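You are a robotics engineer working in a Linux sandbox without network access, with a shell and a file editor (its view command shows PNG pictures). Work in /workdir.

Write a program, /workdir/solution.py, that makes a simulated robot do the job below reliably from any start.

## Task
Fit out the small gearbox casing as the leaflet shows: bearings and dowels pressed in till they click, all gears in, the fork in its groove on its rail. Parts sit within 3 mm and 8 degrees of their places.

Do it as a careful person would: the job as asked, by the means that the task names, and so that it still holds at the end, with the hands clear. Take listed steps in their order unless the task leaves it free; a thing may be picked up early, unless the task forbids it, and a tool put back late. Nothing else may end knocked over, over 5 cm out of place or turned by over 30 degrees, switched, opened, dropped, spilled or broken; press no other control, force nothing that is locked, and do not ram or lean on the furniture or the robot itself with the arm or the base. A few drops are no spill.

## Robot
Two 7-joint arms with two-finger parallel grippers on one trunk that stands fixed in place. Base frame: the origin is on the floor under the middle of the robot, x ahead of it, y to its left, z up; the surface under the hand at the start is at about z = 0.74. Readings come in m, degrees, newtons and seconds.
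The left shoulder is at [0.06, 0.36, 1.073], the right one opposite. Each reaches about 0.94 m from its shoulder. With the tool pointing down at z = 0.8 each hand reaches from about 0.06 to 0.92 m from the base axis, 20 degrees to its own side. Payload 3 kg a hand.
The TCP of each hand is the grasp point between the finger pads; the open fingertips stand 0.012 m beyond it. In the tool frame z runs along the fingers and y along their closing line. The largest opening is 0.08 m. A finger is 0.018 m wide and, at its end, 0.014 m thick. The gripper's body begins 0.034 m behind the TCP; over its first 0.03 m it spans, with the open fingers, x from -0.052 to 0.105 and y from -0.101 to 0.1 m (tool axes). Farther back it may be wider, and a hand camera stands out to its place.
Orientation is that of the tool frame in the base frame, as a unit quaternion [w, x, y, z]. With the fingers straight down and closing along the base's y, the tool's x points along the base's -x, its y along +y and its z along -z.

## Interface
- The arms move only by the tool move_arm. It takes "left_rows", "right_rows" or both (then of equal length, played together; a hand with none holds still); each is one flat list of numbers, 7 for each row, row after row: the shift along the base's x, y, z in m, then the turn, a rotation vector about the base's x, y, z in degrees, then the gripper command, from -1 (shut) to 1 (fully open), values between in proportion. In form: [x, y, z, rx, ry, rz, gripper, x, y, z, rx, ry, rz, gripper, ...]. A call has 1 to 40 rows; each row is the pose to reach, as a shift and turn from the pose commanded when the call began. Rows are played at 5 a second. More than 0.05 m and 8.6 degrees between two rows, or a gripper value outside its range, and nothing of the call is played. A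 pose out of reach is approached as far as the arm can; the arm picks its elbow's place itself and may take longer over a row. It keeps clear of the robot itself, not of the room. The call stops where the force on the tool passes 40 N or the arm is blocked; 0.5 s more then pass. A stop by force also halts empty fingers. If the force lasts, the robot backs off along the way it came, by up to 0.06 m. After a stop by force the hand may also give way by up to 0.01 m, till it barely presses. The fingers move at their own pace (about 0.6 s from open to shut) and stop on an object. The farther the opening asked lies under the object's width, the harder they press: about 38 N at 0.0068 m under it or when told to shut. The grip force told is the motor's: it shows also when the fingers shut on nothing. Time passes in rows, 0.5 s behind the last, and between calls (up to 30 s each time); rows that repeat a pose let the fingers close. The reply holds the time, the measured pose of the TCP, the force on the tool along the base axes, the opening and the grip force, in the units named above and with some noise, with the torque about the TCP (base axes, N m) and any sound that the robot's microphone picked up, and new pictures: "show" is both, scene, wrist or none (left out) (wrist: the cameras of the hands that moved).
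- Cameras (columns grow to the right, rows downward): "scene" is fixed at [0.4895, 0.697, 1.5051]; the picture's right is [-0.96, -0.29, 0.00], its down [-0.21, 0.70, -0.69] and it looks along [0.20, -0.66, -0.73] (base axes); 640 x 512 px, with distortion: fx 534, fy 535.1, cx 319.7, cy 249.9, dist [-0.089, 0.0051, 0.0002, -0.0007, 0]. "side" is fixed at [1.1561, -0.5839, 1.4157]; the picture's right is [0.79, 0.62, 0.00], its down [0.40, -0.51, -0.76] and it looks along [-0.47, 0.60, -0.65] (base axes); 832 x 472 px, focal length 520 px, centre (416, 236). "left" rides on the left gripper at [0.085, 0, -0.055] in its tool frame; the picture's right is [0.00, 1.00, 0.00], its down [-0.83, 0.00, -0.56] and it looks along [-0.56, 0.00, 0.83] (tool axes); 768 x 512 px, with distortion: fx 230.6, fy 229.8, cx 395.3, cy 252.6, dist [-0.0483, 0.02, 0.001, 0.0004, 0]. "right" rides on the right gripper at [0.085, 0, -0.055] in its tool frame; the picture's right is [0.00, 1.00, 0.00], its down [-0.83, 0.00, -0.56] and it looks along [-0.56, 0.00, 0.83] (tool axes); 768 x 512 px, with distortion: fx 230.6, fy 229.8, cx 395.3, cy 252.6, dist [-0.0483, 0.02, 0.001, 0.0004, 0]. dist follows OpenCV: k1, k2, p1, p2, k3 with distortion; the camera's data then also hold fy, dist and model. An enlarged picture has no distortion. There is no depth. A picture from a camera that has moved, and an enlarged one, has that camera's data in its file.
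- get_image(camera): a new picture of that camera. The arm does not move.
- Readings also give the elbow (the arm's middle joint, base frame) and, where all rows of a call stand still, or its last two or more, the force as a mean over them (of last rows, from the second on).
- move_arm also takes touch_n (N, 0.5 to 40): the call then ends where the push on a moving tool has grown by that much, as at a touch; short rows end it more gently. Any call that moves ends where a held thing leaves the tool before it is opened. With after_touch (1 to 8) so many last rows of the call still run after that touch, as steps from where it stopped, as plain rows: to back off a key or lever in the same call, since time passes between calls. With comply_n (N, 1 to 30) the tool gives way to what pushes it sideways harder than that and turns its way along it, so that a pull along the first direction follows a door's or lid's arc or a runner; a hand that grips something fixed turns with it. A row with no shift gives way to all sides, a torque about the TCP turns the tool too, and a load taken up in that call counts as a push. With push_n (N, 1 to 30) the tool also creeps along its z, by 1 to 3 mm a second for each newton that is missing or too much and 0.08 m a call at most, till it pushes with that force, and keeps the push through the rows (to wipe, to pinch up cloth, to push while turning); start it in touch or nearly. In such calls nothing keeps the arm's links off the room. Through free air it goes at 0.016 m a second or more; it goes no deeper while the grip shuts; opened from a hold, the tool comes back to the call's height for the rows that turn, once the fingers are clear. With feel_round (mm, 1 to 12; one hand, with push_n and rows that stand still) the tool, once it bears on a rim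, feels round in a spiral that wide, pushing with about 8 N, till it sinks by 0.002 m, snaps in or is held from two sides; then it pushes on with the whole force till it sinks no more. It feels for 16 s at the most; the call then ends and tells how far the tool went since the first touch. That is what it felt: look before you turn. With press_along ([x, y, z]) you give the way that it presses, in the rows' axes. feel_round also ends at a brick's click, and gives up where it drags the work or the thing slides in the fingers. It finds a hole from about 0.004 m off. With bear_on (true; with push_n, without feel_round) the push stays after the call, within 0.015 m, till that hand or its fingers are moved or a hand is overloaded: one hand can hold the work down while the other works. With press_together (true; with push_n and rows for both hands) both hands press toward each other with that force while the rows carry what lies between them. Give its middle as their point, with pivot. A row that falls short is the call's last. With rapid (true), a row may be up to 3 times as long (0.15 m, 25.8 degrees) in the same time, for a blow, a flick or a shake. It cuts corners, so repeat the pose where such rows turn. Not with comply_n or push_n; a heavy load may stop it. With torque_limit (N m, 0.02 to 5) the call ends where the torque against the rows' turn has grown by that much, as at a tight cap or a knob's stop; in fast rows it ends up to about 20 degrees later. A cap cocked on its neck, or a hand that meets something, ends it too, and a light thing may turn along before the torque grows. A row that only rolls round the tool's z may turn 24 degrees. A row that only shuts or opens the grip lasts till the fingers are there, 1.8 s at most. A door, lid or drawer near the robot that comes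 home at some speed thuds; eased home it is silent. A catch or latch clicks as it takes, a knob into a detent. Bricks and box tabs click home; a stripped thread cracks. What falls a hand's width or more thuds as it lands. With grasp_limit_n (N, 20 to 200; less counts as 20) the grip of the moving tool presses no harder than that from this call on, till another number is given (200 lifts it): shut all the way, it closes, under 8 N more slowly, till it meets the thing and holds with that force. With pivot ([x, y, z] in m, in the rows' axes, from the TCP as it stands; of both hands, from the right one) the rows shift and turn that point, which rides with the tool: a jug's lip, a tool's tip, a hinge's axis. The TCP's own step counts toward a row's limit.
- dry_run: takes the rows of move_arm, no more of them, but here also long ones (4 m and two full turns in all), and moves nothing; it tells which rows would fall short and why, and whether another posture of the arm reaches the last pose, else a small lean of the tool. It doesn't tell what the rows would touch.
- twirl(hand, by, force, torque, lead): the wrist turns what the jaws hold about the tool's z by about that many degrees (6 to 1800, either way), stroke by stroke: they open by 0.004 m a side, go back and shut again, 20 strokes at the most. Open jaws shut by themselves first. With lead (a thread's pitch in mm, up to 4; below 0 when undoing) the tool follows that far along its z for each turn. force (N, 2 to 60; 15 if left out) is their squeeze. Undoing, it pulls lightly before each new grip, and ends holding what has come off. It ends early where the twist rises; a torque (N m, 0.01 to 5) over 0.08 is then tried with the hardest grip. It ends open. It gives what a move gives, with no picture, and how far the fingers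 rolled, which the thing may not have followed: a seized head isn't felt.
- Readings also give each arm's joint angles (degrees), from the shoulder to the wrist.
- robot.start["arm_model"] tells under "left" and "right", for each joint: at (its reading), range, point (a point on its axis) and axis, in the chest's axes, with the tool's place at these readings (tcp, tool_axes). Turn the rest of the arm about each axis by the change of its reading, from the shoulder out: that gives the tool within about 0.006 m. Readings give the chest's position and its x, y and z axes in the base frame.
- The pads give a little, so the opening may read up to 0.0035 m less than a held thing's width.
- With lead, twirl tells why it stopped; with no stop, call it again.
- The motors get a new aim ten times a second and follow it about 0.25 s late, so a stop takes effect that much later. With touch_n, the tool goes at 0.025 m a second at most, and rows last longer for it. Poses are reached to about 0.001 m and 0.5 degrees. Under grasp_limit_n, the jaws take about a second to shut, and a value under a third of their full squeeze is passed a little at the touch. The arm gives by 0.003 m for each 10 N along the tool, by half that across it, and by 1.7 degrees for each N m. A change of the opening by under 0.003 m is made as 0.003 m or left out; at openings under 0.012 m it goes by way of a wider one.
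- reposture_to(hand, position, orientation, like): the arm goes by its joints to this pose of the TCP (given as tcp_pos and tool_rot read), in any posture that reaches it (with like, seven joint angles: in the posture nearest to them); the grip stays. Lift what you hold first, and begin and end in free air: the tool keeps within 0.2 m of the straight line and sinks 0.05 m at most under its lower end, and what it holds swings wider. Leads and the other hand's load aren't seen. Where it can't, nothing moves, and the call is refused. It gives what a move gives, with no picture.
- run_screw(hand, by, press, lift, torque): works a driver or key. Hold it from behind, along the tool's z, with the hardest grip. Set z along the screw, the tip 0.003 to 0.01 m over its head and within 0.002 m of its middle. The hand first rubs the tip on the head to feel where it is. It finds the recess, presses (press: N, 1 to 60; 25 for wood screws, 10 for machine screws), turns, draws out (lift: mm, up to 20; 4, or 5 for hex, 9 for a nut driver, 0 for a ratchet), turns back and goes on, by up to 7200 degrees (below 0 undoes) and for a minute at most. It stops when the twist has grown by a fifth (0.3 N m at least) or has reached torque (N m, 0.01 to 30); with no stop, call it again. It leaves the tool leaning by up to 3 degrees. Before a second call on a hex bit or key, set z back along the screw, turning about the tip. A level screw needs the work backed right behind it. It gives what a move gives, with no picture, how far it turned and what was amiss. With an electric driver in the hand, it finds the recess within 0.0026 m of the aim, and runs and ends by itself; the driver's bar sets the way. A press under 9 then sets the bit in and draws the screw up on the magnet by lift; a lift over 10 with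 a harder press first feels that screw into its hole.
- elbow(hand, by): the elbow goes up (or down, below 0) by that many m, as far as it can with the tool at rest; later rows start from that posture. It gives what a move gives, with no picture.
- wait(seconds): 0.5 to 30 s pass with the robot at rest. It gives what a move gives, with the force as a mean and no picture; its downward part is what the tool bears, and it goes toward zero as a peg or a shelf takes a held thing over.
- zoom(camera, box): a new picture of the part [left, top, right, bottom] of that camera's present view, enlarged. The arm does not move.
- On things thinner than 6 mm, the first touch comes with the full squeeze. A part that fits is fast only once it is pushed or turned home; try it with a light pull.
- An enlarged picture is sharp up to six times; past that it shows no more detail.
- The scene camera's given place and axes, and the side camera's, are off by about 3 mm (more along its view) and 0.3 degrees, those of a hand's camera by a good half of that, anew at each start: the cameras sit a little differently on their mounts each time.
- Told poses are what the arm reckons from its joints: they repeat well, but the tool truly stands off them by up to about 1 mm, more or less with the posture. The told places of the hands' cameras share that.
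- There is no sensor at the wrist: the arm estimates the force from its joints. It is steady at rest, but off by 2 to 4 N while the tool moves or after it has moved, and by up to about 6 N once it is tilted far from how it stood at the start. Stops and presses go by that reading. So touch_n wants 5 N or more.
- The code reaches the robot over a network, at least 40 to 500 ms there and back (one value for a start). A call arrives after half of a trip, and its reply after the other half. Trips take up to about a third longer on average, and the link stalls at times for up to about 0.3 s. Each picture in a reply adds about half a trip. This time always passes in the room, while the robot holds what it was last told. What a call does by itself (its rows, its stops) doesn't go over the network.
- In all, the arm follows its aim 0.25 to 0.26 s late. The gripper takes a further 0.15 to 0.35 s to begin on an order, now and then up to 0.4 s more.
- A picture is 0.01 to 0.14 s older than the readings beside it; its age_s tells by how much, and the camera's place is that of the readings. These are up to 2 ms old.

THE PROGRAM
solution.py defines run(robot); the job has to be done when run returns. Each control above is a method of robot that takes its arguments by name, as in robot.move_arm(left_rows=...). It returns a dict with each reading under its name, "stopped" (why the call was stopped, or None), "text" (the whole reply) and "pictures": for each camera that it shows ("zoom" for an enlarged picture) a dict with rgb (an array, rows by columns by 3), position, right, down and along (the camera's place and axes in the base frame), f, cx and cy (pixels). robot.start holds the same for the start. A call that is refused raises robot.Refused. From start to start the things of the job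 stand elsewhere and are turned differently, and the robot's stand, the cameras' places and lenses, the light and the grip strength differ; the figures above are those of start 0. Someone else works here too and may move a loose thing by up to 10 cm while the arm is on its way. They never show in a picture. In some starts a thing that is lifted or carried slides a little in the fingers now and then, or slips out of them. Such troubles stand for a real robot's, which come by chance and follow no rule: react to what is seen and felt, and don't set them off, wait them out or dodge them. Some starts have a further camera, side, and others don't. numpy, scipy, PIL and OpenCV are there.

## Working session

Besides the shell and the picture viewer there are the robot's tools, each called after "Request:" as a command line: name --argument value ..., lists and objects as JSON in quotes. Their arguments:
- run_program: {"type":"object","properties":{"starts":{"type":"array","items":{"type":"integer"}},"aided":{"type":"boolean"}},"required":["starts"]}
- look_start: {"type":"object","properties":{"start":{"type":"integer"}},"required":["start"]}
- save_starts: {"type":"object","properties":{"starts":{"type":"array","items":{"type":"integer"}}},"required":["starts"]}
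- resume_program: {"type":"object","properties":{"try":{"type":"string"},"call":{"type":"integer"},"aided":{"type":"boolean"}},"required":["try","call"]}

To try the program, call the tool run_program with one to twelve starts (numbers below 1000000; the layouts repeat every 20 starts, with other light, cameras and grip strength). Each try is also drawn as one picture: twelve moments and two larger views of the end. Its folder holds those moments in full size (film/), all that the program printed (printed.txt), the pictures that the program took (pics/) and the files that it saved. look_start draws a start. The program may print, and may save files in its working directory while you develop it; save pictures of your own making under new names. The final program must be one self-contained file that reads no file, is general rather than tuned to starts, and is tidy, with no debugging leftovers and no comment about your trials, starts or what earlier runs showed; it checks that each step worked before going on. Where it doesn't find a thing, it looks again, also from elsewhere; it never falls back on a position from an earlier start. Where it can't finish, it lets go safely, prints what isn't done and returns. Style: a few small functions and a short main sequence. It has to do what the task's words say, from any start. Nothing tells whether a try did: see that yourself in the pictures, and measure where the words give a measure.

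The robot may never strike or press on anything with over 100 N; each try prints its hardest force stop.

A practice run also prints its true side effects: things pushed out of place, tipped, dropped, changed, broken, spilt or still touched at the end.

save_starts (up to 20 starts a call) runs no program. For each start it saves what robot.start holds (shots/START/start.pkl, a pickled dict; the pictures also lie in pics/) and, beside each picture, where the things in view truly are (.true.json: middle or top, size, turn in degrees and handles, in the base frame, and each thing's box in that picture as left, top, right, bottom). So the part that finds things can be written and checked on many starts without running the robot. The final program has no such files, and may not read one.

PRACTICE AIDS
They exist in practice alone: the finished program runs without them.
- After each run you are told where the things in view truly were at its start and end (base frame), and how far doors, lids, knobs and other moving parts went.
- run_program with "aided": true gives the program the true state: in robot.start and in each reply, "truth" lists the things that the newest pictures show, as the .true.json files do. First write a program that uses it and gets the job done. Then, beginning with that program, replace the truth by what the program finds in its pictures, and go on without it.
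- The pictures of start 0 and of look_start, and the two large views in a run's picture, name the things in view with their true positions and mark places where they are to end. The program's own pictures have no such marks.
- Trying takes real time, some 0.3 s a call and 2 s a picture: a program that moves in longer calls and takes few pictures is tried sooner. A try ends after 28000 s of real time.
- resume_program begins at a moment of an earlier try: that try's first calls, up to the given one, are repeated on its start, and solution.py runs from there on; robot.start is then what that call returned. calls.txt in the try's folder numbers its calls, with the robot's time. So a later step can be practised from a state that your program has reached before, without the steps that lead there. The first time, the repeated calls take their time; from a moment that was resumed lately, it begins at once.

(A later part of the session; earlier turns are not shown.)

```bash
cd /workdir && cat src/g_work.py
```

```text
HOVER, DRAG, DOWEL_LENGTH = 42, 35, 22
FORK_HEIGHTS = (1.6, 0.6, 2.8)


def best_plan(bench, part, seat, arms):
    """The best way to the seat, or else to a place where the part can be taken anew; None if there is neither."""
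    ways = list(pinches(bench.relief(part), part))
    relief = bench.relief_with([other for other in bench.obstacles if other is not part])
    stands = [s for s in STANDS if s.kind is part.kind and s.at != seat.at
              and all(apart(p.middle, bench.casing(s.entry)) > 25 for p in bench.obstacles)]
    options = list(plans(arms, ways, relief, bench.casing, [seat] + stands))
    if not options and part.kind.flat:
        x, y, z = bench.casing.inv()(relief.free_spots(part.middle)[0])
        options = plans(arms, ways, relief, bench.casing, [Seat('board', part.kind, (x, y), z, z + 18)])
    plan = min(options, key=lambda plan: plan.cost + 1.5 * (plan.seat != seat), default=None)
    note_plan(bench, plan)  #D
    return plan


def grasp(bench, arm, part, tool):
    """Goes down to a pose with the fingers set, or far enough to have the part between them, and shuts them."""
    bench.travel(arm, tool.raised(20))
    if not arm.lower(tool, step=4):
        arm.move(arm.pose.raised(1.5))
        if contact(part.kind, arm.pose.inv() * part.pose) < 7:
            raise Trouble('the fingers met something on the way down')
    arm.set_opening(0)


def let_go(arm, back=0):
    """Opens the fingers just enough, draws them back that far and lifts them clear."""
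    arm.plan = None
    if arm.opening == 0:
        arm.set_opening(min(round(arm.width) + FINGER_PLAY + 1, 80))
    if back:
        arm.move(arm.pose * Pose(-back * UP), step=8)
    clear = arm.pose.raised(HOVER)
    if not arm.move(clear, step=15):
        arm.move(clear, step=15)


def take(bench, arm, part, options, width):
    """Pinches a part across that width by the best of these costs and tool poses; gives the arm that holds it."""
    arm, tool = bench.go_to_best(options, [arm], width + 8, HOVER, part)
    grasp(bench, arm, part, tool)
    if abs(arm.width - width) > 3:
        bench.doubt(part)
        raise Trouble(f'the fingers missed the {part.kind.name}')
    bench.loose.remove(part)
    arm.plan = Plan(0, arm, part.kind, tool, tool.inv() * part.pose, None, None)
    return arm


def easy_to_take(bench, part):
    plan = best_plan(bench, part, next(seat for seat in JOB if seat not in bench.filled), bench.arms)
    return plan is not None and plan.cost < 4


def lay_down(bench, arm, swing=0, gives=(0,)):
    """Lays the part that an arm holds on the board where it has room, swung about the closing line.

    The hand may swing less by one of the gives; the part then turns that far in the fingers as it lands.
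    """
    kind, hold, relief, options = arm.plan.kind, arm.plan.hold, bench.relief(), []
    for spot, yaw, give in itertools.product(relief.free_spots(arm.pose.pos, 44), range(0, 360, 30), gives):
        swung = turn(yaw * UP) @ arm.pose.rot @ turn((0, swing, 0))
        skin = kind.shape.skin @ (swung @ hold.rot).T
        laid = Pose(spot - (*(skin.min(0) + skin.max(0))[:2] / 2, skin[:, 2].min()), swung @ hold.rot)
        tool = Pose(laid(hold.inv().pos), swung @ turn((0, -np.sign(swing) * give, 0)))
        short = shortfall(relief, tool, kind)
        tool = tool.raised(short)
        cost = short / 3 + give / 12 + relief.crowding(tool, kind.width + 8) + arm.effort(tool)
        options.append((cost, tool, Part(kind, laid), give))
    costs, tools, *_ = zip(*options)
    best = [options[i] for i in np.argsort(costs + arm.rehearse(tools)[0])[:12]]
    _, tool, part, give = next((way for way in best if kind in RODS and easy_to_take(bench, way[2])), best[0])
    note('lay', len(tools), arm.coords(tool), give, part.middle)  #D
    bench.travel(arm, tool.raised(10 + give), hold(kind.shape.skin))
    arm.lower(tool)
    if arm.let_slip():
        raise Trouble(f'the {kind.name} has slipped')
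    let_go(arm, back=25)
    bench.loose.append(part)


def top_grips(relief, rod, width):
    """Costs and tool poses that pinch a lying rod from above, across that width."""
    by_ends, middle = width > rod.kind.width, rod.cloud.mean(0)
    for flip, skew, side, lean in itertools.product((0, 180), spaced(-1, 1, 0.25), spaced(-1, 1, 0.34), range(-2, 3)):
        rot = turn((rod.pose.heading + 90 * by_ends + flip + 20 * skew) * UP) @ turn((0, 12 * lean, 0)) @ DOWN
        tool = Pose(middle + side * (6 if by_ends else 11) * rot[:, 0] - (7 + TIP_GAP) * rot[:, 2], rot)
        lift = np.clip(0.3 - relief.gap(tool, hand_points(width + 8), 1), 0, 2 + abs(lean))
        yield skew ** 2 + side ** 2 + lift / 2 + abs(lean) / 2, tool.raised(lift)


def pull_clear(bench, arm, rod):
    """Takes a rod by its sides or its ends and lays it where there is room; rolls it a little if it is hemmed in."""
    relief, widths = bench.relief(rod), [rod.kind.width] + [DOWEL_LENGTH] * (rod.kind is DOWEL and rod.pose.tilt > 75)
    least, width = min((cost + relief.crowding(tool, width + 8), width)
                       for width in widths for cost, tool in top_grips(relief, rod, width))
    note('pull clear by', width, least)  #D
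    if least > 9:
        return drag_clear(bench, arm, rod, share=0.4)
    lay_down(bench, take(bench, arm, rod, top_grips(relief, rod, width), width))


def turn_over(bench, arm, part):
    """Takes a shaft that rests on its top, or the fork on its side or top, and lays it down so that it tips over."""
    kind, pose = part.kind, part.pose
    if kind in SHAFTS:
        grip, pitch, swing = unrolled(pose) * Pose(6.5 * UP), -113, pose.tilt - (86 if kind is DRIVE_SHAFT else 66)
    elif pose.tilt < 135:
        grip, pitch, swing = unrolled(pose) * Pose((-2.5, 0, 30)), -85, pose.tilt - 22
    else:
        grip, pitch, swing = flipped(kind, pose) * Pose(kind.grip * UP), 15, 92
    options = [(abs(more) / 8 - flip / 100, grip * Pose(rot=turn((0, pitch + more, 0)) @ turn(flip * UP) @ DOWN))
               for more in range(-10, 11, 5) for flip in (0, 180)]
    note('turn over', pose.tilt)  #D
    arm = take(bench, arm, part, options, 2 * kind.shape.solids[0, 0])
    swing *= -np.sign(arm.pose.rot[:, 1] @ grip.rot[:, 1])
    lay_down(bench, arm, swing, gives=range(0, 33 if kind in SHAFTS else 17, 8))
    bench.lose(bench.loose[-1])


def drag_clear(bench, arm, part, share=1):
    """Presses the shut fingers on a part that is hemmed in, and draws it to where it has more room."""
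    relief, cloud = bench.relief(part), part.cloud
    way = share * min(circle(DRAG, 0)[::2, :3], key=lambda way: sum(
        np.mean(relief.gaps(Pose(k * way), cloud, 8) < -4) for k in np.linspace(0.2, 1.4, 7)))
    top, options = cloud[cloud[:, 2] > cloud[:, 2].max() - 1.5].mean(0), []
    for yaw, lean, ahead in itertools.product(range(0, 360, 15), (0, 15, 30), (0, 6, 9, 12)):
        rot = turn(lean * np.cross(UP, unit(way))) @ turn(yaw * UP) @ DOWN
        tool = Pose(top + ahead * unit(way), rot)
        tool = tool.raised(top[2] + 1.5 - tool(hand_points(0))[:, 2].min())
        options.append((lean / 30 + ahead / 30 + relief.crowding(tool.shifted(way), 0), tool))
    arm, tool = bench.go_to_best(options, [arm], 0, 15, part)
    note('drag', way, arm.coords(tool))  #D
    arm.lower(tool)
    arm.push_down(8, rows=5)
    arm.move(arm.pose.shifted(way), step=3, push_n=8.0, press_along=[0, 0, -1])
    arm.move(arm.pose.raised(HOVER), step=15)
    part.pose = part.pose.shifted(way)


def remedy(bench, part, plan):
    """What has to be done first to a part that the fingers cannot take well as it lies; None if nothing."""
    if part.kind is DOWEL and plan and part.pose.tilt > 60:
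        relief = bench.relief(part)
        poor = contact(DOWEL, plan.hold) < 7 or relief.crowding(plan.pick, DOWEL.width + FINGER_PLAY) > 1
        return pull_clear if poor and np.linalg.norm(relief.free_spots(part.middle)[0] - part.middle) > 12 else None
    if part.kind in RODS:
        return pull_clear if plan is None and part.score > 0.75 else None
    if part.pose.tilt > 65 if part.kind is FORK else plan is None and part.kind in SHAFTS and part.pose.tilt > 95:
        return turn_over
    return drag_clear if plan is None and part.score > 0.85 else None


def pick(bench, seat, looker, view, part):
    """Grips a part for the seat; gives the arm that holds it, or None if the part had to be moved first."""
    kind, plan = part.kind, best_plan(bench, part, seat, bench.arms)
    if step := remedy(bench, part, plan):
        tools = [(higher / 20, Pose(part.middle + (40 + kind.size / 2 + higher) * UP, turn(yaw * UP) @ DOWN))
                 for yaw in range(0, 360, 30) for higher in (0, 30, 60)]
        arm, _ = bench.go_to_best(tools, [looker], opening=30)
        bench.look_close(arm, part, [view] if arm is looker else [])
        return step(bench, arm, part)
    views = {looker: [view]}
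    for _ in range(3):
        if plan:
            arm, expected, plan.arm.opening = plan.arm, part.pose, kind.width + FINGER_PLAY
            bench.travel(arm, plan.pick.raised(HOVER))
            views[arm] = [bench.look_close(arm, part, views.get(arm, []))]
            plan = best_plan(bench, part, seat, [arm])
            if np.linalg.norm(part.pose(kind.shape.skin) - expected(kind.shape.skin), axis=1).max() < 9:
                break
    if not plan:
        bench.doubt(part)
        raise Trouble(f'there is no room to take the {kind.name}')
    grasp(bench, arm, part, plan.pick)
    if not holds(arm, kind):
        bench.doubt(part)
        raise Trouble(f'the fingers missed the {kind.name}')
    bench.loose.remove(part)
    bench.ear.clicked = False
    arm.plan = plan._replace(hold=centred(arm.pose.inv() * plan.pick * plan.hold, kind))
    return arm


def holds(arm, kind):
    return abs(arm.width - (kind.width - 1)) < 2.5


def centred(hold, kind):
    """The part in the tool once the pads have pushed its axis into the plane between them."""
    point = (kind.grip - 6) * UP
    rot = turn(np.degrees(np.cross(hold.axis, unit(hold.axis * (1, 0, 1))))) @ hold.rot
    return Pose(hold(point) * (1, 0, 1) - rot @ point, rot)


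def spun(view, pose, screens):
    """The fork's pose, turned about its hub so that the prongs lie best on what has the hub's colour."""
    def yellow(pts):
        return view.sample(view.blurred(1), pts[None])[0] @ (0, 1, -1)

    def cover(spin):
        pts = view.visible(PRONGS, pose * Pose(rot=turn(spin * UP)), screens)[:, :3]
        return (np.clip((yellow(pts) - 0.7 * hub) / 0.1, -1, 1).sum() if len(pts) else 0) - abs(spin) / 5

    hub = np.median(yellow(pose(circle(8, 28)[:, :3])))
    return pose * Pose(rot=turn(max(range(-30, 31), key=cover) * UP))


def look_in_hand(arm):
    """Measures how the part sits in the fingers."""
    kind, hold = arm.plan.kind, centred(arm.plan.hold, arm.plan.kind)
    if not holds(arm, kind):
        raise Trouble(f'the {kind.name} has slipped')
    view = arm.look((arm.pose * hold)(kind.shape.skin), margin=12)
    screens, axis = [(hand_screen(round(arm.width)), arm.pose)], unit(hold.axis * (1, 0, 1))
    frame = arm.pose * Pose(hold(hold.inv()(6 * UP) * UP), np.c_[np.cross((0, 1, 0), axis), (0, 1, 0), axis])

    def fit_from(x=0, z=0, pitch=0):
        start = frame * Pose((x, 0, z), turn((0, pitch, 0))) * frame.inv() * arm.pose * hold
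        found, share = fit([view], kind.shape, start, (0.6, 0.15, 0.8, 0.2, 1, 1), frame, screens)
        return found, share * (1 - abs(pitch) / 250)

    pose, quality = fit_from()
    if quality < 0.9 * kind.usual:
        most = max(24, 1000 / kind.size)
        slides = itertools.product((-2, 0, 2), range(-9, 7, 3), spaced(-most, most, 4.5))
        pose, quality = max([(pose, 1.15 * quality), *itertools.starmap(fit_from, slides)], key=by_quality)
    if kind is FORK:
        pose, quality = fit([view], kind.shape, spun(view, pose, screens), (0.3, 0.1, 0.3, 0.1, 0.5, 1), frame, screens)
    note_hold(arm, kind, hold, pose, frame, quality)  #D
    show('hand', view, kind.shape, pose, screens)  #D
    if quality < 0.4 * kind.usual:
        raise Trouble(f'the {kind.name} is not seen in the fingers')
    arm.plan = arm.plan._replace(hold=arm.pose.inv() * pose)


def aim(bench, arm):
    """Measures the part in the hand and the casing around its seat."""
    look_in_hand(arm)
    bench.look_at_casing(arm, arm.plan.seat)


def home_pose(bench, arm):
    """The tool's pose with the part that it holds home."""
    return bench.casing * arm.plan.home * arm.plan.hold.inv()


def replan(bench, arm):
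    """Chooses anew how the part is turned in its seat, for the way it now sits in the fingers."""
    plan, options = arm.plan, []
    for cost, home in places(bench.relief(), bench.casing, plan.seat, plan.hold):
        tool = bench.casing * home * plan.hold.inv()
        options.append((cost + arm.strain(tool) + arm.effort(tool), home))
    cost, home = cheapest(options + [(np.inf, None)])
    arm.plan = plan._replace(home=home if cost < 10 else None)
    note('replan', cost)  #D
    if arm.plan.home is None:
        raise Trouble(f'the {plan.kind.name} has turned too far in the fingers')


def line_up(bench, arm):
    """Brings the part to just over its seat, measuring on the way."""
    seat = arm.plan.seat
    over = (seat.mouth - seat.foot) * UP - FORK_RUN * (seat.kind is FORK) * bench.casing.rot[:, 1]
    for _ in range(3):
        held = arm.plan.hold
        bench.travel(arm, home_pose(bench, arm).shifted(over).raised(45), held(seat.kind.shape.skin))
        aim(bench, arm)
        if held.angle_to(arm.plan.hold) < 7 and arm.strain(home_pose(bench, arm)) < 6:
            break
        replan(bench, arm)
    arm.go(home_pose(bench, arm).shifted(over).raised(45), step=10)
    if not arm.lower(home_pose(bench, arm).shifted(over).raised(10), step=5):
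        raise Trouble(f'the {seat.kind.name} met something over its seat')
    aim(bench, arm)


def sink(arm, goal):
    """Lowers a part into a hole, easing it in if it sticks and feeling round if it stands on the rim.

    Tells whether it went in.
    """
    def short():
        return arm.pose.pos[2] - goal.pos[2] > (3.9 if arm.plan.kind is DOWEL else 3.2)

    push = np.clip(7 + arm.force[2], 4, 11)
    if not arm.lower(goal) and not arm.let_slip():
        arm.push_down(push, wiggle=0.8)
    if short() and not arm.let_slip():
        arm.play([arm.pose] * 5, push_n=9, feel_round=3, press_along=[0, 0, -1])
    note('depth', arm.pose.pos - goal.pos)  #D
    return not short() and not arm.let_slip()


def insert(bench, arm):
    """Puts the part straight down into its seat, as far as the fingers can go with it."""
    seat, home = arm.plan.seat, home_pose(bench, arm)
    arm.go(home.raised(seat.mouth - seat.foot + 3), step=10)
    compare('over', bench, arm, seat.kind, arm.pose * arm.plan.hold)  #D
    if not sink(arm, home.raised(shortfall(bench.relief(), home, seat.kind))):
        raise Trouble(f'the {seat.kind.name} did not go in')
    if seat.kind is DOWEL and seat.press:
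        arm.push_down(17, rows=6)


def slide_in(bench, arm, height):
    """Slides the fork sideways into its groove, that far over its place, and lowers it on the rail's boss."""
    home = home_pose(bench, arm)
    level = home.raised(height)
    start = level.shifted(-FORK_RUN * bench.casing.rot[:, 1])
    arm.go(start.raised(12), step=10)
    if not arm.lower(start, step=4):
        raise Trouble('the fork met something beside its groove')
    if not arm.lower(level, step=1.2, touch=7) and not arm.at(level, 2.2):
        arm.move(start, step=4)
        raise Trouble('the fork did not go into its groove')
    arm.move(home.raised(0.6))


def deliver(bench, arm):
    """Gets the part that an arm holds into its seat, with a fresh start if it does not go in."""
    kind = arm.plan.kind
    for height in FORK_HEIGHTS:
        try:
            line_up(bench, arm)
            return slide_in(bench, arm, height) if kind is FORK else insert(bench, arm)
        except Trouble as trouble:
            note('!! again:', str(trouble))  #D
            if height == FORK_HEIGHTS[-1] or not holds(arm, kind) or arm.plan.home is None:
                raise trouble
            arm.move(arm.pose.raised(15), step=5)


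def sits(bench, part, seat):
    """Whether a part, as it was seen, is in that seat."""
    middle = part.kind.core.mean(0) * UP
    highest = min(seat.mouth - seat.foot - 1.2, 5) if seat.press else 3
    for pose in [part.pose] + [flipped(part.kind, part.pose)] * part.kind.two_way:
        off = seat.pose.inv() * bench.casing.inv() * pose
        x, y, z = off(middle) - middle
        if np.hypot(x, y) < 3 and -3 - seat.press < z < highest and off.tilt < 7:
            return part.kind is not FORK or abs(off.yaw) < 12
    return False


def look_at_released(bench, arm, part):
    """The part that was let go at its pose, as it is seen now."""
    kind = part.kind
    view, screens = arm.look(part.pose(kind.shape.skin)), bench.screens(arm)
    pose, quality = fit([view], kind.shape, part.pose, (1, 1, 2, 2, 2, 2), None, screens, (1.8, 1.2, 0.7, 0.4))
    if quality < 0.65 * kind.usual:
        leant = [result for result in leaning_fits(view, part, screens) if result[1] > 0.9 * kind.usual]
        pose, quality = max([(pose, quality), *leant], key=by_quality)
    note('check', quality / kind.usual, pose(kind.core.mean(0)) - part.middle, pose.tilt)  #D
    show('check', view, kind.shape, pose, screens)  #D
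    compare('check', bench, arm, kind, pose)  #D
    return Part(kind, pose, quality / kind.usual)


def push_on(bench, seat):
    """Pushes on a seat's part with the shut fingers, harder till it clicks; gives how far it then stands proud."""
    top = bench.casing((*seat.at, seat.foot + seat.kind.shape.height + 1))
    tools = [(0, Pose(top + 12 * UP, turn(yaw * UP) @ DOWN)) for yaw in range(0, 360, 15)]
    arm, tool = bench.go_to_best(tools, opening=0, lift=12)
    arm.lower(tool.raised(1.5), step=3)
    arm.push_down(18, rows=6)
    for wiggle in (0, 1.5):
        if not bench.ear.clicked:
            arm.push_down(30, wiggle=wiggle)
    proud = arm.pose.pos[2] - tool.pos[2] + seat.press
    note('press', proud, bench.ear.clicked)  #D
    arm.go(tool.raised(30))
    return proud


def press(bench, seat):
    """Presses a part home and checks by ear and by its height that it is."""
    proud = push_on(bench, seat)
    if not (abs(proud) < 4 if bench.ear.clicked else -2 < proud < 2 + seat.press):
        bench.filled.remove(seat)
        bench.lose(bench.part_in(seat))
        bench.loose.append(Part(seat.kind, bench.casing * seat.pose, 1.5))
        raise Trouble(f'the {seat.name} does not sit in its seat')
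    if not bench.ear.clicked and proud > seat.press - 2:
        raise Trouble(f'the {seat.name} did not click')


def press_loosened(bench):
    """Presses on the bearings, through the shafts in them, while one is heard to have come loose."""
    stacks = {seat.at: seat for seat in bench.filled if any(seat.at == at for at, _ in RINGS)}
    for seat in reversed(stacks.values()):
        if bench.ear.loosened:
            bench.ear.clicked = False
            push_on(bench, seat)
    bench.ear.loosened = 0


def place(bench, arm):
    """Delivers the part that an arm holds and lets go; gives the part as it is then seen."""
    deliver(bench, arm)
    plan, pushed_aside = arm.plan, apart(arm.pose.pos, home_pose(bench, arm).pos) > 1.5
    let_go(arm)
    if pushed_aside:
        bench.look_at_casing(arm, plan.seat)
    return look_at_released(bench, arm, Part(plan.kind, bench.casing * plan.home))


def put_in(bench, seat):
    """One go at a seat: it ends with the part in it, or where it can be taken anew."""
    looker, view, part = bench.locate(seat)
    if not sits(bench, part, seat):
        arm = pick(bench, seat, looker, view, part)
        if arm is None:
            return
        part = place(bench, arm)
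        bench.loose.append(Part(part.kind, part.pose, 1.5))
        if part.score < 0.65:
            return bench.lose(part)
    if sits(bench, part, seat):
        bench.loose = [other for other in bench.loose if np.linalg.norm(other.middle - part.middle) > 1]
        bench.filled.append(seat)


def put_back(bench, arm):
    """Sets the part that an arm holds down where it came from."""
    plan = arm.plan
    skin = plan.hold(plan.kind.shape.skin)
    arm.move(arm.pose.raised(10), step=5)
    bench.travel(arm, plan.pick.raised(HOVER), skin)
    if not arm.lower(plan.pick, step=3) and arm.pose.pos[2] > plan.pick.pos[2] + 10:
        sink(arm, plan.pick)
    bench.loose.append(Part(plan.kind, arm.pose * plan.hold, 1.5))


def recover(bench):
    """Leaves both hands empty and clear after a step went wrong."""
    for arm in bench.arms:
        if arm.plan and not arm.let_slip():
            with contextlib.suppress(Trouble):
                put_back(bench, arm)
        if arm.let_slip():
            bench.lose(Part(arm.plan.kind, arm.pose * arm.plan.hold))
        if arm.pose.pos[2] < bench.casing.pos[2] + 200:
            let_go(arm)
        arm.plan = None
```

```bash
cd /workdir && cat src/h_main.py; cat build.py
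```

```text
def fit_seat(bench, seat):
    """Tries till the seat has its part, pressed home where it has to be; tells whether it has."""
    bench.turn_to(seat.kind)
    for _ in range(14):
        note('=====', seat.name)  #D
        try:
            if seat not in bench.filled:
                put_in(bench, seat)
            if seat in bench.filled:
                if seat.press:
                    press(bench, seat)
                press_loosened(bench)
                return True
        except (Trouble, bench.refused) as trouble:
            note('!!', str(trouble))  #D
            print(f'{seat.name}: {trouble}')
            recover(bench)
    return False


def run(robot):
    bench, left = Bench(robot), list(JOB)
    watch(bench, robot)  #D
    try:
        bench.start()
        while left and fit_seat(bench, left[0]):
            left.pop(0)
    except (Trouble, robot.Refused) as trouble:
        print(trouble)
    for arm in bench.arms:
        with contextlib.suppress(Trouble, robot.Refused):
            bench.travel(arm, arm.rest)
    print('Not done: ' + ', '.join(seat.name for seat in left) if left else 'All parts are fitted.')
    finish(bench)  #D
import glob,sys
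final='final' in sys.argv
txt=''.join(open(f).read() for f in sorted(glob.glob('/workdir/src/[a-h]_*.py')))
if final: txt=''.join(l for l in txt.splitlines(True) if not l.rstrip().endswith('#D'))
else:
    txt+=open('/workdir/src/z_debug.py').read()
    for a in sys.argv[1:]: txt+='\n'+open(a).read()
open('/workdir/solution.py','w').write(txt); compile(txt,'solution.py','exec'); print(txt.count('\n'),'lines')
```

```bash
cd /workdir && python build.py final && grep -n '.\{121,\}' solution.py; grep -n 'note(\|show(\|compare(\|#D\|truth' solution.py; python -m pyflakes solution.py 2>/dev/null
```

```text
1949 lines
```

Request:
run_program --starts '[1000,1001,1002,1003,1004,1005,1006,1007,1008,1009,1010,1011]'

```text
start 1000: the program ran to its end; ended at 621 s after 354 calls; force stops 0; side effects: none; picture: runs/039_start1000/film.png
truly, at the start (base frame, m): ring magnet middle [0.613, -0.002, 0.757], turned -132.0 degrees; final drive wheel middle [0.685, 0.373, 0.772], turned 78.0 degrees; two-gear layshaft middle [0.74, 0.175, 0.791], turned -90.0 degrees; reverse gear middle [0.775, -0.17, 0.758], turned -90.0 degrees; grooved drive shaft middle [0.75, 0.265, 0.804], turned -90.0 degrees; bronze selector fork middle [0.717, -0.356, 0.751], turned 147.0 degrees; selector rail middle [0.63, 0.165, 0.797], turned -90.0 degrees; red-sealed bearing middle [0.599, -0.138, 0.758], turned -170.0 degrees; small sealed bearing middle [0.597, -0.081, 0.757], turned 162.0 degrees; small sealed bearing middle [0.655, -0.19, 0.757], turned -90.0 degrees; locating dowel middle [0.777, -0.377, 0.745], turned -57.0 degrees; locating dowel middle [0.63, -0.348, 0.745], turned -17.0 degrees; casing parts board middle [0.69, 0.0, 0.756], turned -90.0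 degrees
truly, at the end (base frame, m): ring magnet middle [0.683, -0.017, 0.773], turned -132.0 degrees; final drive wheel middle [0.725, 0.057, 0.797], turned 63.0 degrees; two-gear layshaft middle [0.725, 0.005, 0.799], turned -91.0 degrees; reverse gear middle [0.76, -0.041, 0.807], turned 15.0 degrees; grooved drive shaft middle [0.726, -0.041, 0.812], turned -89.0 degrees; bronze selector fork middle [0.725, -0.064, 0.826], turned -90.0 degrees; selector rail middle [0.725, -0.083, 0.817], turned -125.0 degrees; red-sealed bearing middle [0.725, 0.057, 0.774], turned 130.0 degrees; small sealed bearing middle [0.725, 0.005, 0.775], turned -154.0 degrees; small sealed bearing middle [0.725, -0.041, 0.775], turned -45.0 degrees; locating dowel middle [0.787, 0.091, 0.797], turned -167.0 degrees; locating dowel middle [0.67, -0.099, 0.797], turned -178.0 degrees
All parts are fitted.

start 1001: the program ran to its end; ended at 913 s after 473 calls; force stops 0; side effects: none; picture: runs/039_start1001/film.png
truly, at the start (base frame, m): ring magnet middle [0.442, -0.107, 0.757], turned 155.0 degrees; final drive wheel middle [0.518, 0.425, 0.772], turned 104.0 degrees; two-gear layshaft middle [0.433, 0.143, 0.789], turned -58.0 degrees; reverse gear middle [0.645, -0.129, 0.758], turned 71.0 degrees; grooved drive shaft middle [0.613, 0.389, 0.79], turned -135.0 degrees; bronze selector fork middle [0.576, -0.194, 0.763], turned -115.0 degrees; selector rail middle [0.48, 0.215, 0.797], turned -90.0 degrees; red-sealed bearing middle [0.56, -0.12, 0.758], turned -90.0 degrees; small sealed bearing middle [0.457, 0.053, 0.757], turned 140.0 degrees; small sealed bearing middle [0.455, -0.156, 0.757], turned 74.0 degrees; locating dowel middle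 [0.524, -0.188, 0.757], turned 60.0 degrees; locating dowel middle [0.601, -0.29, 0.745], turned 61.0 degrees; casing parts board middle [0.54, 0.05, 0.756], turned -90.0 degrees; small gearbox casing middle [0.573, 0.051, 0.785], turned -90.0 degrees
truly, at the end (base frame, m): ring magnet middle [0.533, 0.033, 0.773], turned 155.0 degrees; final drive wheel middle [0.575, 0.107, 0.797], turned 102.0 degrees; two-gear layshaft middle [0.575, 0.055, 0.799], turned -3.0 degrees; reverse gear middle [0.61, 0.009, 0.807], turned 177.0 degrees; grooved drive shaft middle [0.575, 0.009, 0.812], turned -135.0 degrees; bronze selector fork middle [0.575, -0.013, 0.826], turned -90.0 degrees; selector rail middle [0.575, -0.033, 0.817], turned -135.0 degrees; red-sealed bearing middle [0.575, 0.107, 0.774], turned -60.0 degrees; small sealed bearing middle [0.575, 0.055, 0.775], turned 110.0 degrees; small sealed bearing middle [0.575, 0.009, 0.775], turned 44.0 degrees; locating dowel middle [0.52, -0.049, 0.797], turned -30.0 degrees; locating dowel middle [0.637, 0.141, 0.797], turned 147.0 degrees
layshaft: the layshaft is no longer where it was seen
layshaft: the layshaft is no longer where it was seen
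layshaft: the layshaft is no longer where it was seen
layshaft: the layshaft is no longer where it was seen
All parts are fitted.

start 1002: the program ran to its end; ended at 687 s after 393 calls; force stops 1, the hardest at 40 N; side effects: none; picture: runs/039_start1002/film.png
truly, at the start (base frame, m): ring magnet middle [0.6, -0.232, 0.757], turned 139.0 degrees; final drive wheel middle [0.565, 0.303, 0.775], turned -90.0 degrees; two-gear layshaft middle [0.699, 0.131, 0.789], turned 120.0 degrees; reverse gear middle [0.651, -0.228, 0.758], turned -153.0 degrees; grooved drive shaft middle [0.663, 0.284, 0.79], turned 118.0 degrees; bronze selector fork middle [0.626, -0.388, 0.754], turned -92.0 degrees; selector rail middle [0.53, 0.115, 0.797], turned -90.0 degrees; red-sealed bearing middle [0.501, -0.05, 0.758], turned -1.0 degrees; small sealed bearing middle [0.489, -0.26, 0.757], turned -176.0 degrees; small sealed bearing middle [0.481, 0.063, 0.757], turned -51.0 degrees; locating dowel middle [0.537, -0.42, 0.745], turned -107.0 degrees; locating dowel middle [0.673, -0.337, 0.757], turned 20.0 degrees; casing parts board middle [0.59, -0.05, 0.756], turned -90.0 degrees; small gearbox casing middle [0.623, -0.049, 0.785], turned -90.0 degrees
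truly, at the end (base frame, m): ring magnet middle [0.582, -0.067, 0.773], turned 124.0 degrees; final drive wheel middle [0.626, 0.007, 0.797], turned -89.0 degrees; two-gear layshaft middle [0.625, -0.045, 0.799], turned 120.0 degrees; reverse gear middle [0.659, -0.091, 0.807], turned -33.0 degrees; grooved drive shaft middle [0.625, -0.091, 0.812], turned 117.0 degrees; bronze selector fork middle [0.625, -0.113, 0.826], turned -90.0 degrees; selector rail middle [0.625, -0.133, 0.817], turned -31.0 degrees; red-sealed bearing middle [0.625, 0.007, 0.774], turned -106.0 degrees; small sealed bearing middle [0.625, -0.091, 0.775], turned -176.0 degrees; small sealed bearing middle [0.625, -0.045, 0.775], turned -20.0 degrees; locating dowel middle [0.687, 0.041, 0.797], turned -169.0 degrees; locating dowel middle [0.569, -0.149, 0.797], turned 167.0 degrees
selector fork: the hand was stopped on its way
selector rail: the hand was stopped on its way
All parts are fitted.

start 1003: the program ran to its end; ended at 601 s after 374 calls; force stops 0; side effects: none; picture: runs/039_start1003/film.png
truly, at the start (base frame, m): ring magnet middle [0.566, 0.124, 0.757], turned -66.0 degrees; final drive wheel middle [0.585, 0.305, 0.789], turned -90.0 degrees; two-gear layshaft middle [0.69, 0.225, 0.791], turned -90.0 degrees; reverse gear middle [0.722, -0.138, 0.758], turned 2.0 degrees; grooved drive shaft middle [0.645, 0.404, 0.79], turned 117.0 degrees; bronze selector fork middle [0.741, -0.243, 0.762], turned 170.0 degrees; selector rail middle [0.58, 0.215, 0.797], turned -90.0 degrees; red-sealed bearing middle [0.552, 0.023, 0.758], turned 176.0 degrees; small sealed bearing middle [0.549, -0.08, 0.757], turned -138.0 degrees; small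 sealed bearing middle [0.657, -0.119, 0.757], turned -52.0 degrees; locating dowel middle [0.627, -0.354, 0.745], turned 128.0 degrees; locating dowel middle [0.568, -0.298, 0.745], turned -69.0 degrees; casing parts board middle [0.64, 0.05, 0.756], turned -90.0 degrees; small gearbox casing middle [0.673, 0.051, 0.785], turned -90.0 degrees; gearbox leaflet middle [0.9, -0.021, 0.873], turned -90.0 degrees
truly, at the end (base frame, m): ring magnet middle [0.633, 0.033, 0.773], turned -81.0 degrees; final drive wheel middle [0.676, 0.107, 0.797], turned -90.0 degrees; two-gear layshaft middle [0.675, 0.055, 0.799], turned -90.0 degrees; reverse gear middle [0.71, 0.009, 0.807], turned 108.0 degrees; grooved drive shaft middle [0.675, 0.009, 0.812], turned 118.0 degrees; bronze selector fork middle [0.675, -0.013, 0.826], turned -90.0 degrees; selector rail middle [0.675, -0.033, 0.817], turned -45.0 degrees; red-sealed bearing middle [0.675, 0.107, 0.774], turned 71.0 degrees; small sealed bearing middle [0.675, 0.055, 0.775], turned -80.0 degrees; small sealed bearing middle [0.675, 0.009, 0.775], turned -37.0 degrees; locating dowel middle [0.738, 0.141, 0.797], turned -60.0 degrees; locating dowel middle [0.62, -0.049, 0.797], turned -155.0 degrees
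reverse gear: the hand was stopped on its way
All parts are fitted.

start 1004: the program ran to its end; ended at 528 s after 328 calls; force stops 1, the hardest at 40 N; side effects: none; picture: runs/039_start1004/film.png
truly, at the start (base frame, m): ring magnet middle [0.46, 0.073, 0.757], turned -150.0 degrees; final drive wheel middle [0.486, 0.339, 0.789], turned -133.0 degrees; two-gear layshaft middle [0.59, 0.195, 0.791], turned -90.0 degrees; reverse gear middle [0.625, -0.15, 0.758], turned -90.0 degrees; grooved drive shaft middle [0.585, 0.537, 0.757], turned 5.0 degrees; bronze selector fork middle [0.56, -0.353, 0.751], turned 16.0 degrees; selector rail middle [0.48, 0.185, 0.797], turned -90.0 degrees; red-sealed bearing middle [0.445, -0.005, 0.758], turned -101.0 degrees; small sealed bearing middle [0.441, -0.117, 0.757], turned 107.0 degrees; small sealed bearing middle [0.496, -0.134, 0.757], turned 14.0 degrees; locating dowel middle [0.498, -0.402, 0.745], turned -72.0 degrees; locating dowel middle [0.582, -0.271, 0.757], turned 12.0 degrees; gearbox leaflet middle [0.832, -0.094, 0.873], turned -96.0 degrees; casing parts board middle [0.54, 0.02, 0.756], turned -90.0 degrees; small gearbox casing middle [0.573, 0.021, 0.785], turned -90.0 degrees
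truly, at the end (base frame, m): ring magnet middle [0.532, 0.003, 0.773], turned -166.0 degrees; final drive wheel middle [0.575, 0.077, 0.797], turned -128.0 degrees; two-gear layshaft middle [0.575, 0.025, 0.799], turned -90.0 degrees; reverse gear middle [0.61, -0.021, 0.807], turned 14.0 degrees; grooved drive shaft middle [0.575, -0.021, 0.812], turned 0.0 degrees; bronze selector fork middle [0.575, -0.043, 0.826], turned -89.0 degrees; selector rail middle [0.575, -0.063, 0.817], turned -45.0 degrees; red-sealed bearing middle [0.575, 0.077, 0.774], turned 151.0 degrees; small sealed bearing middle [0.575, 0.025, 0.775], turned 47.0 degrees; small sealed bearing middle [0.575, -0.021, 0.775], turned 58.0 degrees; locating dowel middle [0.519, -0.079, 0.797], turned -176.0 degrees; locating dowel middle [0.637, 0.111, 0.797], turned 155.0 degrees
All parts are fitted.

start 1005: the program ran to its end; ended at 738 s after 355 calls; force stops 0; side effects: none; picture: runs/039_start1005/film.png
truly, at the start (base frame, m): ring magnet middle [0.515, -0.036, 0.757], turned -73.0 degrees; final drive wheel middle [0.535, 0.305, 0.789], turned -90.0 degrees; two-gear layshaft middle [0.7, 0.226, 0.79], turned 28.0 degrees; reverse gear middle [0.505, 0.032, 0.758], turned -23.0 degrees; grooved drive shaft middle [0.552, 0.399, 0.79], turned 93.0 degrees; bronze selector fork middle [0.605, -0.286, 0.754], turned -146.0 degrees; selector rail middle [0.53, 0.215, 0.797], turned -90.0 degrees; red-sealed bearing middle [0.493, 0.12, 0.758], turned 55.0 degrees; small sealed bearing middle [0.488, -0.141, 0.757], turned -113.0 degrees; small sealed bearing middle [0.588, -0.15, 0.757], turned -13.0 degrees; locating dowel middle [0.547, -0.187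, 0.757], turned 90.0 degrees; locating dowel middle [0.609, -0.227, 0.757], turned -14.0 degrees; small gearbox casing middle [0.623, 0.051, 0.785], turned -90.0 degrees; casing parts board middle [0.59, 0.05, 0.756], turned -90.0 degrees
truly, at the end (base frame, m): ring magnet middle [0.581, 0.034, 0.773], turned -72.0 degrees; final drive wheel middle [0.625, 0.107, 0.797], turned -90.0 degrees; two-gear layshaft middle [0.625, 0.055, 0.799], turned 35.0 degrees; reverse gear middle [0.659, 0.01, 0.807], turned -98.0 degrees; grooved drive shaft middle [0.625, 0.01, 0.812], turned 93.0 degrees; bronze selector fork middle [0.625, -0.012, 0.826], turned -90.0 degrees; selector rail middle [0.625, -0.032, 0.817], turned -135.0 degrees; red-sealed bearing middle [0.625, 0.107, 0.774], turned -49.0 degrees; small sealed bearing middle [0.625, 0.055, 0.775], turned -173.0 degrees; small sealed bearing middle [0.625, 0.009, 0.775], turned -58.0 degrees; locating dowel middle [0.57, -0.049, 0.797], turned -90.0 degrees; locating dowel middle [0.687, 0.141, 0.797], turned 158.0 degrees
All parts are fitted.

start 1006: the program ran to its end; ended at 692 s after 385 calls; force stops 0; side effects: none; picture: runs/039_start1006/film.png
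truly, at the start (base frame, m): ring magnet middle [0.495, -0.071, 0.757], turned -115.0 degrees; final drive wheel middle [0.502, 0.414, 0.772], turned 34.0 degrees; two-gear layshaft middle [0.481, 0.042, 0.789], turned -170.0 degrees; reverse gear middle [0.668, -0.107, 0.758], turned -147.0 degrees; grooved drive shaft middle [0.628, 0.404, 0.79], turned 91.0 degrees; bronze selector fork middle [0.582, -0.287, 0.751], turned 11.0 degrees; selector rail middle [0.53, 0.215, 0.797], turned -90.0 degrees; red-sealed bearing middle [0.61, -0.12, 0.758], turned -90.0 degrees; small sealed bearing middle [0.5, -0.14, 0.757], turned -90.0 degrees; small sealed bearing middle [0.555, -0.14, 0.757], turned -90.0 degrees; locating dowel middle [0.697, -0.337, 0.745], turned -13.0 degrees; locating dowel middle [0.649, -0.219, 0.757], turned -68.0 degrees; casing parts board middle [0.59, 0.05, 0.756], turned -90.0 degrees; small gearbox casing middle [0.623, 0.051, 0.785], turned -90.0 degrees
truly, at the end (base frame, m): ring magnet middle [0.583, 0.033, 0.773], turned -85.0 degrees; final drive wheel middle [0.626, 0.107, 0.797], turned 34.0 degrees; two-gear layshaft middle [0.625, 0.055, 0.799], turned -171.0 degrees; reverse gear middle [0.66, 0.009, 0.807], turned -53.0 degrees; grooved drive shaft middle [0.625, 0.009, 0.812], turned 91.0 degrees; bronze selector fork middle [0.625, -0.013, 0.826], turned -91.0 degrees; selector rail middle [0.625, -0.033, 0.817], turned -136.0 degrees; red-sealed bearing middle [0.626, 0.107, 0.774], turned 135.0 degrees; small sealed bearing middle [0.626, 0.055, 0.775], turned -150.0 degrees; small sealed bearing middle [0.625, 0.009, 0.775], turned -45.0 degrees; locating dowel middle [0.688, 0.141, 0.797], turned 53.0 degrees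; locating dowel middle [0.57, -0.049, 0.797], turned 98.0 degrees
reverse gear: the reverse gear is no longer where it was seen
All parts are fitted.

start 1007: the program ran to its end; ended at 648 s after 353 calls; force stops 0; side effects: none; picture: runs/039_start1007/film.png
truly, at the start (base frame, m): ring magnet middle [0.56, -0.198, 0.757], turned 141.0 degrees; final drive wheel middle [0.585, 0.155, 0.789], turned -90.0 degrees; two-gear layshaft middle [0.69, 0.075, 0.791], turned -90.0 degrees; reverse gear middle [0.733, -0.287, 0.758], turned 78.0 degrees; grooved drive shaft middle [0.64, 0.233, 0.79], turned 141.0 degrees; bronze selector fork middle [0.682, -0.379, 0.763], turned 35.0 degrees; selector rail middle [0.58, 0.065, 0.797], turned -90.0 degrees; red-sealed bearing middle [0.549, -0.099, 0.758], turned 76.0 degrees; small sealed bearing middle [0.55, -0.29, 0.757], turned -90.0 degrees; small sealed bearing middle [0.661, -0.277, 0.757], turned -35.0 degrees; locating dowel middle [0.63, -0.346, 0.757], turned -177.0 degrees; locating dowel middle [0.638, -0.447, 0.745], turned -118.0 degrees; casing parts board middle [0.64, -0.1, 0.756], turned -90.0 degrees; small gearbox casing middle [0.673, -0.099, 0.785], turned -90.0 degrees
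truly, at the end (base frame, m): ring magnet middle [0.633, -0.117, 0.773], turned 141.0 degrees; final drive wheel middle [0.675, -0.043, 0.797], turned -90.0 degrees; two-gear layshaft middle [0.675, -0.094, 0.799], turned -90.0 degrees; reverse gear middle [0.71, -0.14, 0.807], turned -178.0 degrees; grooved drive shaft middle [0.675, -0.141, 0.812], turned 140.0 degrees; bronze selector fork middle [0.675, -0.163, 0.826], turned -90.0 degrees; selector rail middle [0.675, -0.183, 0.817], turned -150.0 degrees; red-sealed bearing middle [0.675, -0.043, 0.774], turned 151.0 degrees; small sealed bearing middle [0.675, -0.095, 0.775], turned -30.0 degrees; small sealed bearing middle [0.675, -0.141, 0.775], turned -20.0 degrees; locating dowel middle [0.62, -0.198, 0.797], turned 9.0 degrees; locating dowel middle [0.737, -0.008, 0.797], turned 12.0 degrees
All parts are fitted.

start 1008: the program ran to its end; ended at 627 s after 378 calls; force stops 0; side effects: none; picture: runs/039_start1008/film.png
truly, at the start (base frame, m): ring magnet middle [0.488, -0.177, 0.757], turned 125.0 degrees; final drive wheel middle [0.476, 0.266, 0.787], turned -91.0 degrees; two-gear layshaft middle [0.698, 0.179, 0.791], turned 179.0 degrees; reverse gear middle [0.675, -0.17, 0.758], turned -90.0 degrees; grooved drive shaft middle [0.65, 0.265, 0.804], turned -90.0 degrees; bronze selector fork middle [0.653, -0.348, 0.751], turned -3.0 degrees; selector rail middle [0.53, 0.165, 0.797], turned -90.0 degrees; red-sealed bearing middle [0.61, -0.17, 0.758], turned -90.0 degrees; small sealed bearing middle [0.495, 0.06, 0.757], turned -65.0 degrees; small sealed bearing middle [0.555, -0.19, 0.757], turned -90.0 degrees; locating dowel middle [0.558,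 -0.229, 0.757], turned -36.0 degrees; locating dowel middle [0.596, -0.285, 0.757], turned 151.0 degrees; casing parts board middle [0.59, 0.0, 0.756], turned -90.0 degrees; small gearbox casing middle [0.623, 0.001, 0.785], turned -90.0 degrees
truly, at the end (base frame, m): ring magnet middle [0.583, -0.017, 0.773], turned 125.0 degrees; final drive wheel middle [0.625, 0.057, 0.797], turned -91.0 degrees; two-gear layshaft middle [0.625, 0.005, 0.799], turned -176.0 degrees; reverse gear middle [0.659, -0.041, 0.807], turned 15.0 degrees; grooved drive shaft middle [0.625, -0.041, 0.812], turned -91.0 degrees; bronze selector fork middle [0.625, -0.063, 0.826], turned -89.0 degrees; selector rail middle [0.625, -0.083, 0.817], turned -44.0 degrees; red-sealed bearing middle [0.625, 0.057, 0.774], turned -15.0 degrees; small sealed bearing middle [0.625, -0.041, 0.775], turned -34.0 degrees; small sealed bearing middle [0.625, 0.005, 0.775], turned 15.0 degrees; locating dowel middle [0.688, 0.091, 0.797], turned -38.0 degrees; locating dowel middle [0.569, -0.098, 0.797], turned -98.0 degrees
red bearing: the red bearing is no longer where it was seen
All parts are fitted.

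start 1009: the program ran to its end; ended at 631 s after 365 calls; force stops 0; side effects: none; picture: runs/039_start1009/film.png
truly, at the start (base frame, m): ring magnet middle [0.415, 0.006, 0.757], turned 88.0 degrees; final drive wheel middle [0.377, 0.405, 0.788], turned -30.0 degrees; two-gear layshaft middle [0.385, 0.145, 0.789], turned 103.0 degrees; reverse gear middle [0.593, -0.108, 0.758], turned -96.0 degrees; grooved drive shaft middle [0.519, 0.448, 0.79], turned -155.0 degrees; bronze selector fork middle [0.548, -0.236, 0.754], turned -103.0 degrees; selector rail middle [0.43, 0.265, 0.797], turned -90.0 degrees; red-sealed bearing middle [0.51, -0.07, 0.758], turned -90.0 degrees; small sealed bearing middle [0.408, -0.098, 0.757], turned 77.0 degrees; small sealed bearing middle [0.455, -0.09, 0.757], turned -90.0 degrees; locating dowel middle [0.599, -0.17, 0.757], turned 162.0 degrees; locating dowel middle [0.456, -0.199, 0.757], turned 73.0 degrees; casing parts board middle [0.49, 0.1, 0.756], turned -90.0 degrees; small gearbox casing middle [0.523, 0.101, 0.785], turned -90.0 degrees; gearbox leaflet middle [0.804, 0.03, 0.873], turned -89.0 degrees
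truly, at the end (base frame, m): ring magnet middle [0.482, 0.083, 0.773], turned 88.0 degrees; final drive wheel middle [0.525, 0.157, 0.797], turned -29.0 degrees; two-gear layshaft middle [0.525, 0.105, 0.799], turned 103.0 degrees; reverse gear middle [0.559, 0.059, 0.807], turned 10.0 degrees; grooved drive shaft middle [0.525, 0.059, 0.812], turned -155.0 degrees; bronze selector fork middle [0.525, 0.037, 0.826], turned -90.0 degrees; selector rail middle [0.525, 0.017, 0.817], turned -75.0 degrees; red-sealed bearing middle [0.525, 0.157, 0.774], turned 135.0 degrees; small sealed bearing middle [0.525, 0.105, 0.775], turned 16.0 degrees; small sealed bearing middle [0.525, 0.059, 0.775], turned -45.0 degrees; locating dowel middle [0.587, 0.191, 0.797], turned -23.0 degrees; locating dowel middle [0.47, 0.001, 0.797], turned 3.0 degrees; casing parts board middle [0.49, 0.1, 0.756], turned -90.0 degrees
All parts are fitted.

start 1010: the program ran to its end; ended at 588 s after 335 calls; force stops 0; side effects: none; picture: runs/039_start1010/film.png
truly, at the start (base frame, m): ring magnet middle [0.446, -0.134, 0.757], turned 95.0 degrees; final drive wheel middle [0.502, 0.249, 0.772], turned -45.0 degrees; two-gear layshaft middle [0.59, 0.075, 0.791], turned -90.0 degrees; reverse gear middle [0.451, -0.202, 0.758], turned -36.0 degrees; grooved drive shaft middle [0.6, 0.165, 0.804], turned -90.0 degrees; bronze selector fork middle [0.601, -0.459, 0.751], turned 78.0 degrees; selector rail middle [0.48, 0.065, 0.797], turned -90.0 degrees; red-sealed bearing middle [0.573, -0.291, 0.758], turned -163.0 degrees; small sealed bearing middle [0.45, -0.29, 0.757], turned -90.0 degrees; small sealed bearing middle [0.501, -0.264, 0.757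], turned 101.0 degrees; locating dowel middle [0.455, -0.463, 0.745], turned -177.0 degrees; locating dowel middle [0.544, -0.396, 0.757], turned -10.0 degrees; casing parts board middle [0.54, -0.1, 0.756], turned -90.0 degrees; small gearbox casing middle [0.573, -0.099, 0.785], turned -90.0 degrees
truly, at the end (base frame, m): ring magnet middle [0.532, -0.116, 0.773], turned 95.0 degrees; final drive wheel middle [0.575, -0.043, 0.797], turned -56.0 degrees; two-gear layshaft middle [0.575, -0.095, 0.799], turned -90.0 degrees; reverse gear middle [0.609, -0.14, 0.807], turned 69.0 degrees; grooved drive shaft middle [0.575, -0.14, 0.812], turned -90.0 degrees; bronze selector fork middle [0.575, -0.163, 0.826], turned -90.0 degrees; selector rail middle [0.575, -0.183, 0.817], turned -135.0 degrees; red-sealed bearing middle [0.575, -0.043, 0.774], turned -58.0 degrees; small sealed bearing middle [0.575, -0.095, 0.775], turned -30.0 degrees; small sealed bearing middle [0.575, -0.141, 0.775], turned 146.0 degrees; locating dowel middle [0.52, -0.199, 0.797], turned 11.0 degrees; locating dowel middle [0.637, -0.008, 0.797], turned -91.0 degrees
far dowel: the dowel is no longer where it was seen
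All parts are fitted.

start 1011: the program ran to its end; ended at 704 s after 365 calls; force stops 0; side effects: none; picture: runs/039_start1011/film.png
truly, at the start (base frame, m): ring magnet middle [0.542, 0.057, 0.757], turned 115.0 degrees; final drive wheel middle [0.519, 0.45, 0.773], turned -151.0 degrees; two-gear layshaft middle [0.69, 0.275, 0.791], turned -90.0 degrees; reverse gear middle [0.53, 0.172, 0.758], turned -26.0 degrees; grooved drive shaft middle [0.672, 0.446, 0.79], turned -12.0 degrees; bronze selector fork middle [0.68, -0.198, 0.763], turned -2.0 degrees; selector rail middle [0.58, 0.265, 0.797], turned -90.0 degrees; red-sealed bearing middle [0.665, -0.108, 0.758], turned 47.0 degrees; small sealed bearing middle [0.547, -0.071, 0.757], turned -150.0 degrees; small sealed bearing middle [0.734, -0.069, 0.757], turned 139.0 degrees; locating dowel middle [0.577, -0.133, 0.757], turned 37.0 degrees; locating dowel middle [0.723, -0.248, 0.745], turned -5.0 degrees; casing parts board middle [0.64, 0.1, 0.756], turned -90.0 degrees; small gearbox casing middle [0.673, 0.101, 0.785], turned -90.0 degrees
truly, at the end (base frame, m): ring magnet middle [0.632, 0.084, 0.773], turned 114.0 degrees; final drive wheel middle [0.675, 0.158, 0.797], turned -163.0 degrees; two-gear layshaft middle [0.675, 0.106, 0.799], turned -90.0 degrees; reverse gear middle [0.71, 0.059, 0.807], turned -101.0 degrees; grooved drive shaft middle [0.675, 0.059, 0.812], turned -13.0 degrees; bronze selector fork middle [0.675, 0.037, 0.826], turned -89.0 degrees; selector rail middle [0.676, 0.017, 0.817], turned -135.0 degrees; red-sealed bearing middle [0.675, 0.157, 0.774], turned 121.0 degrees; small sealed bearing middle [0.675, 0.105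, 0.775], turned 150.0 degrees; small sealed bearing middle [0.675, 0.059, 0.775], turned -176.0 degrees; locating dowel middle [0.737, 0.191, 0.797], turned 157.0 degrees; locating dowel middle [0.619, 0.001, 0.797], turned 52.0 degrees
All parts are fitted.
```

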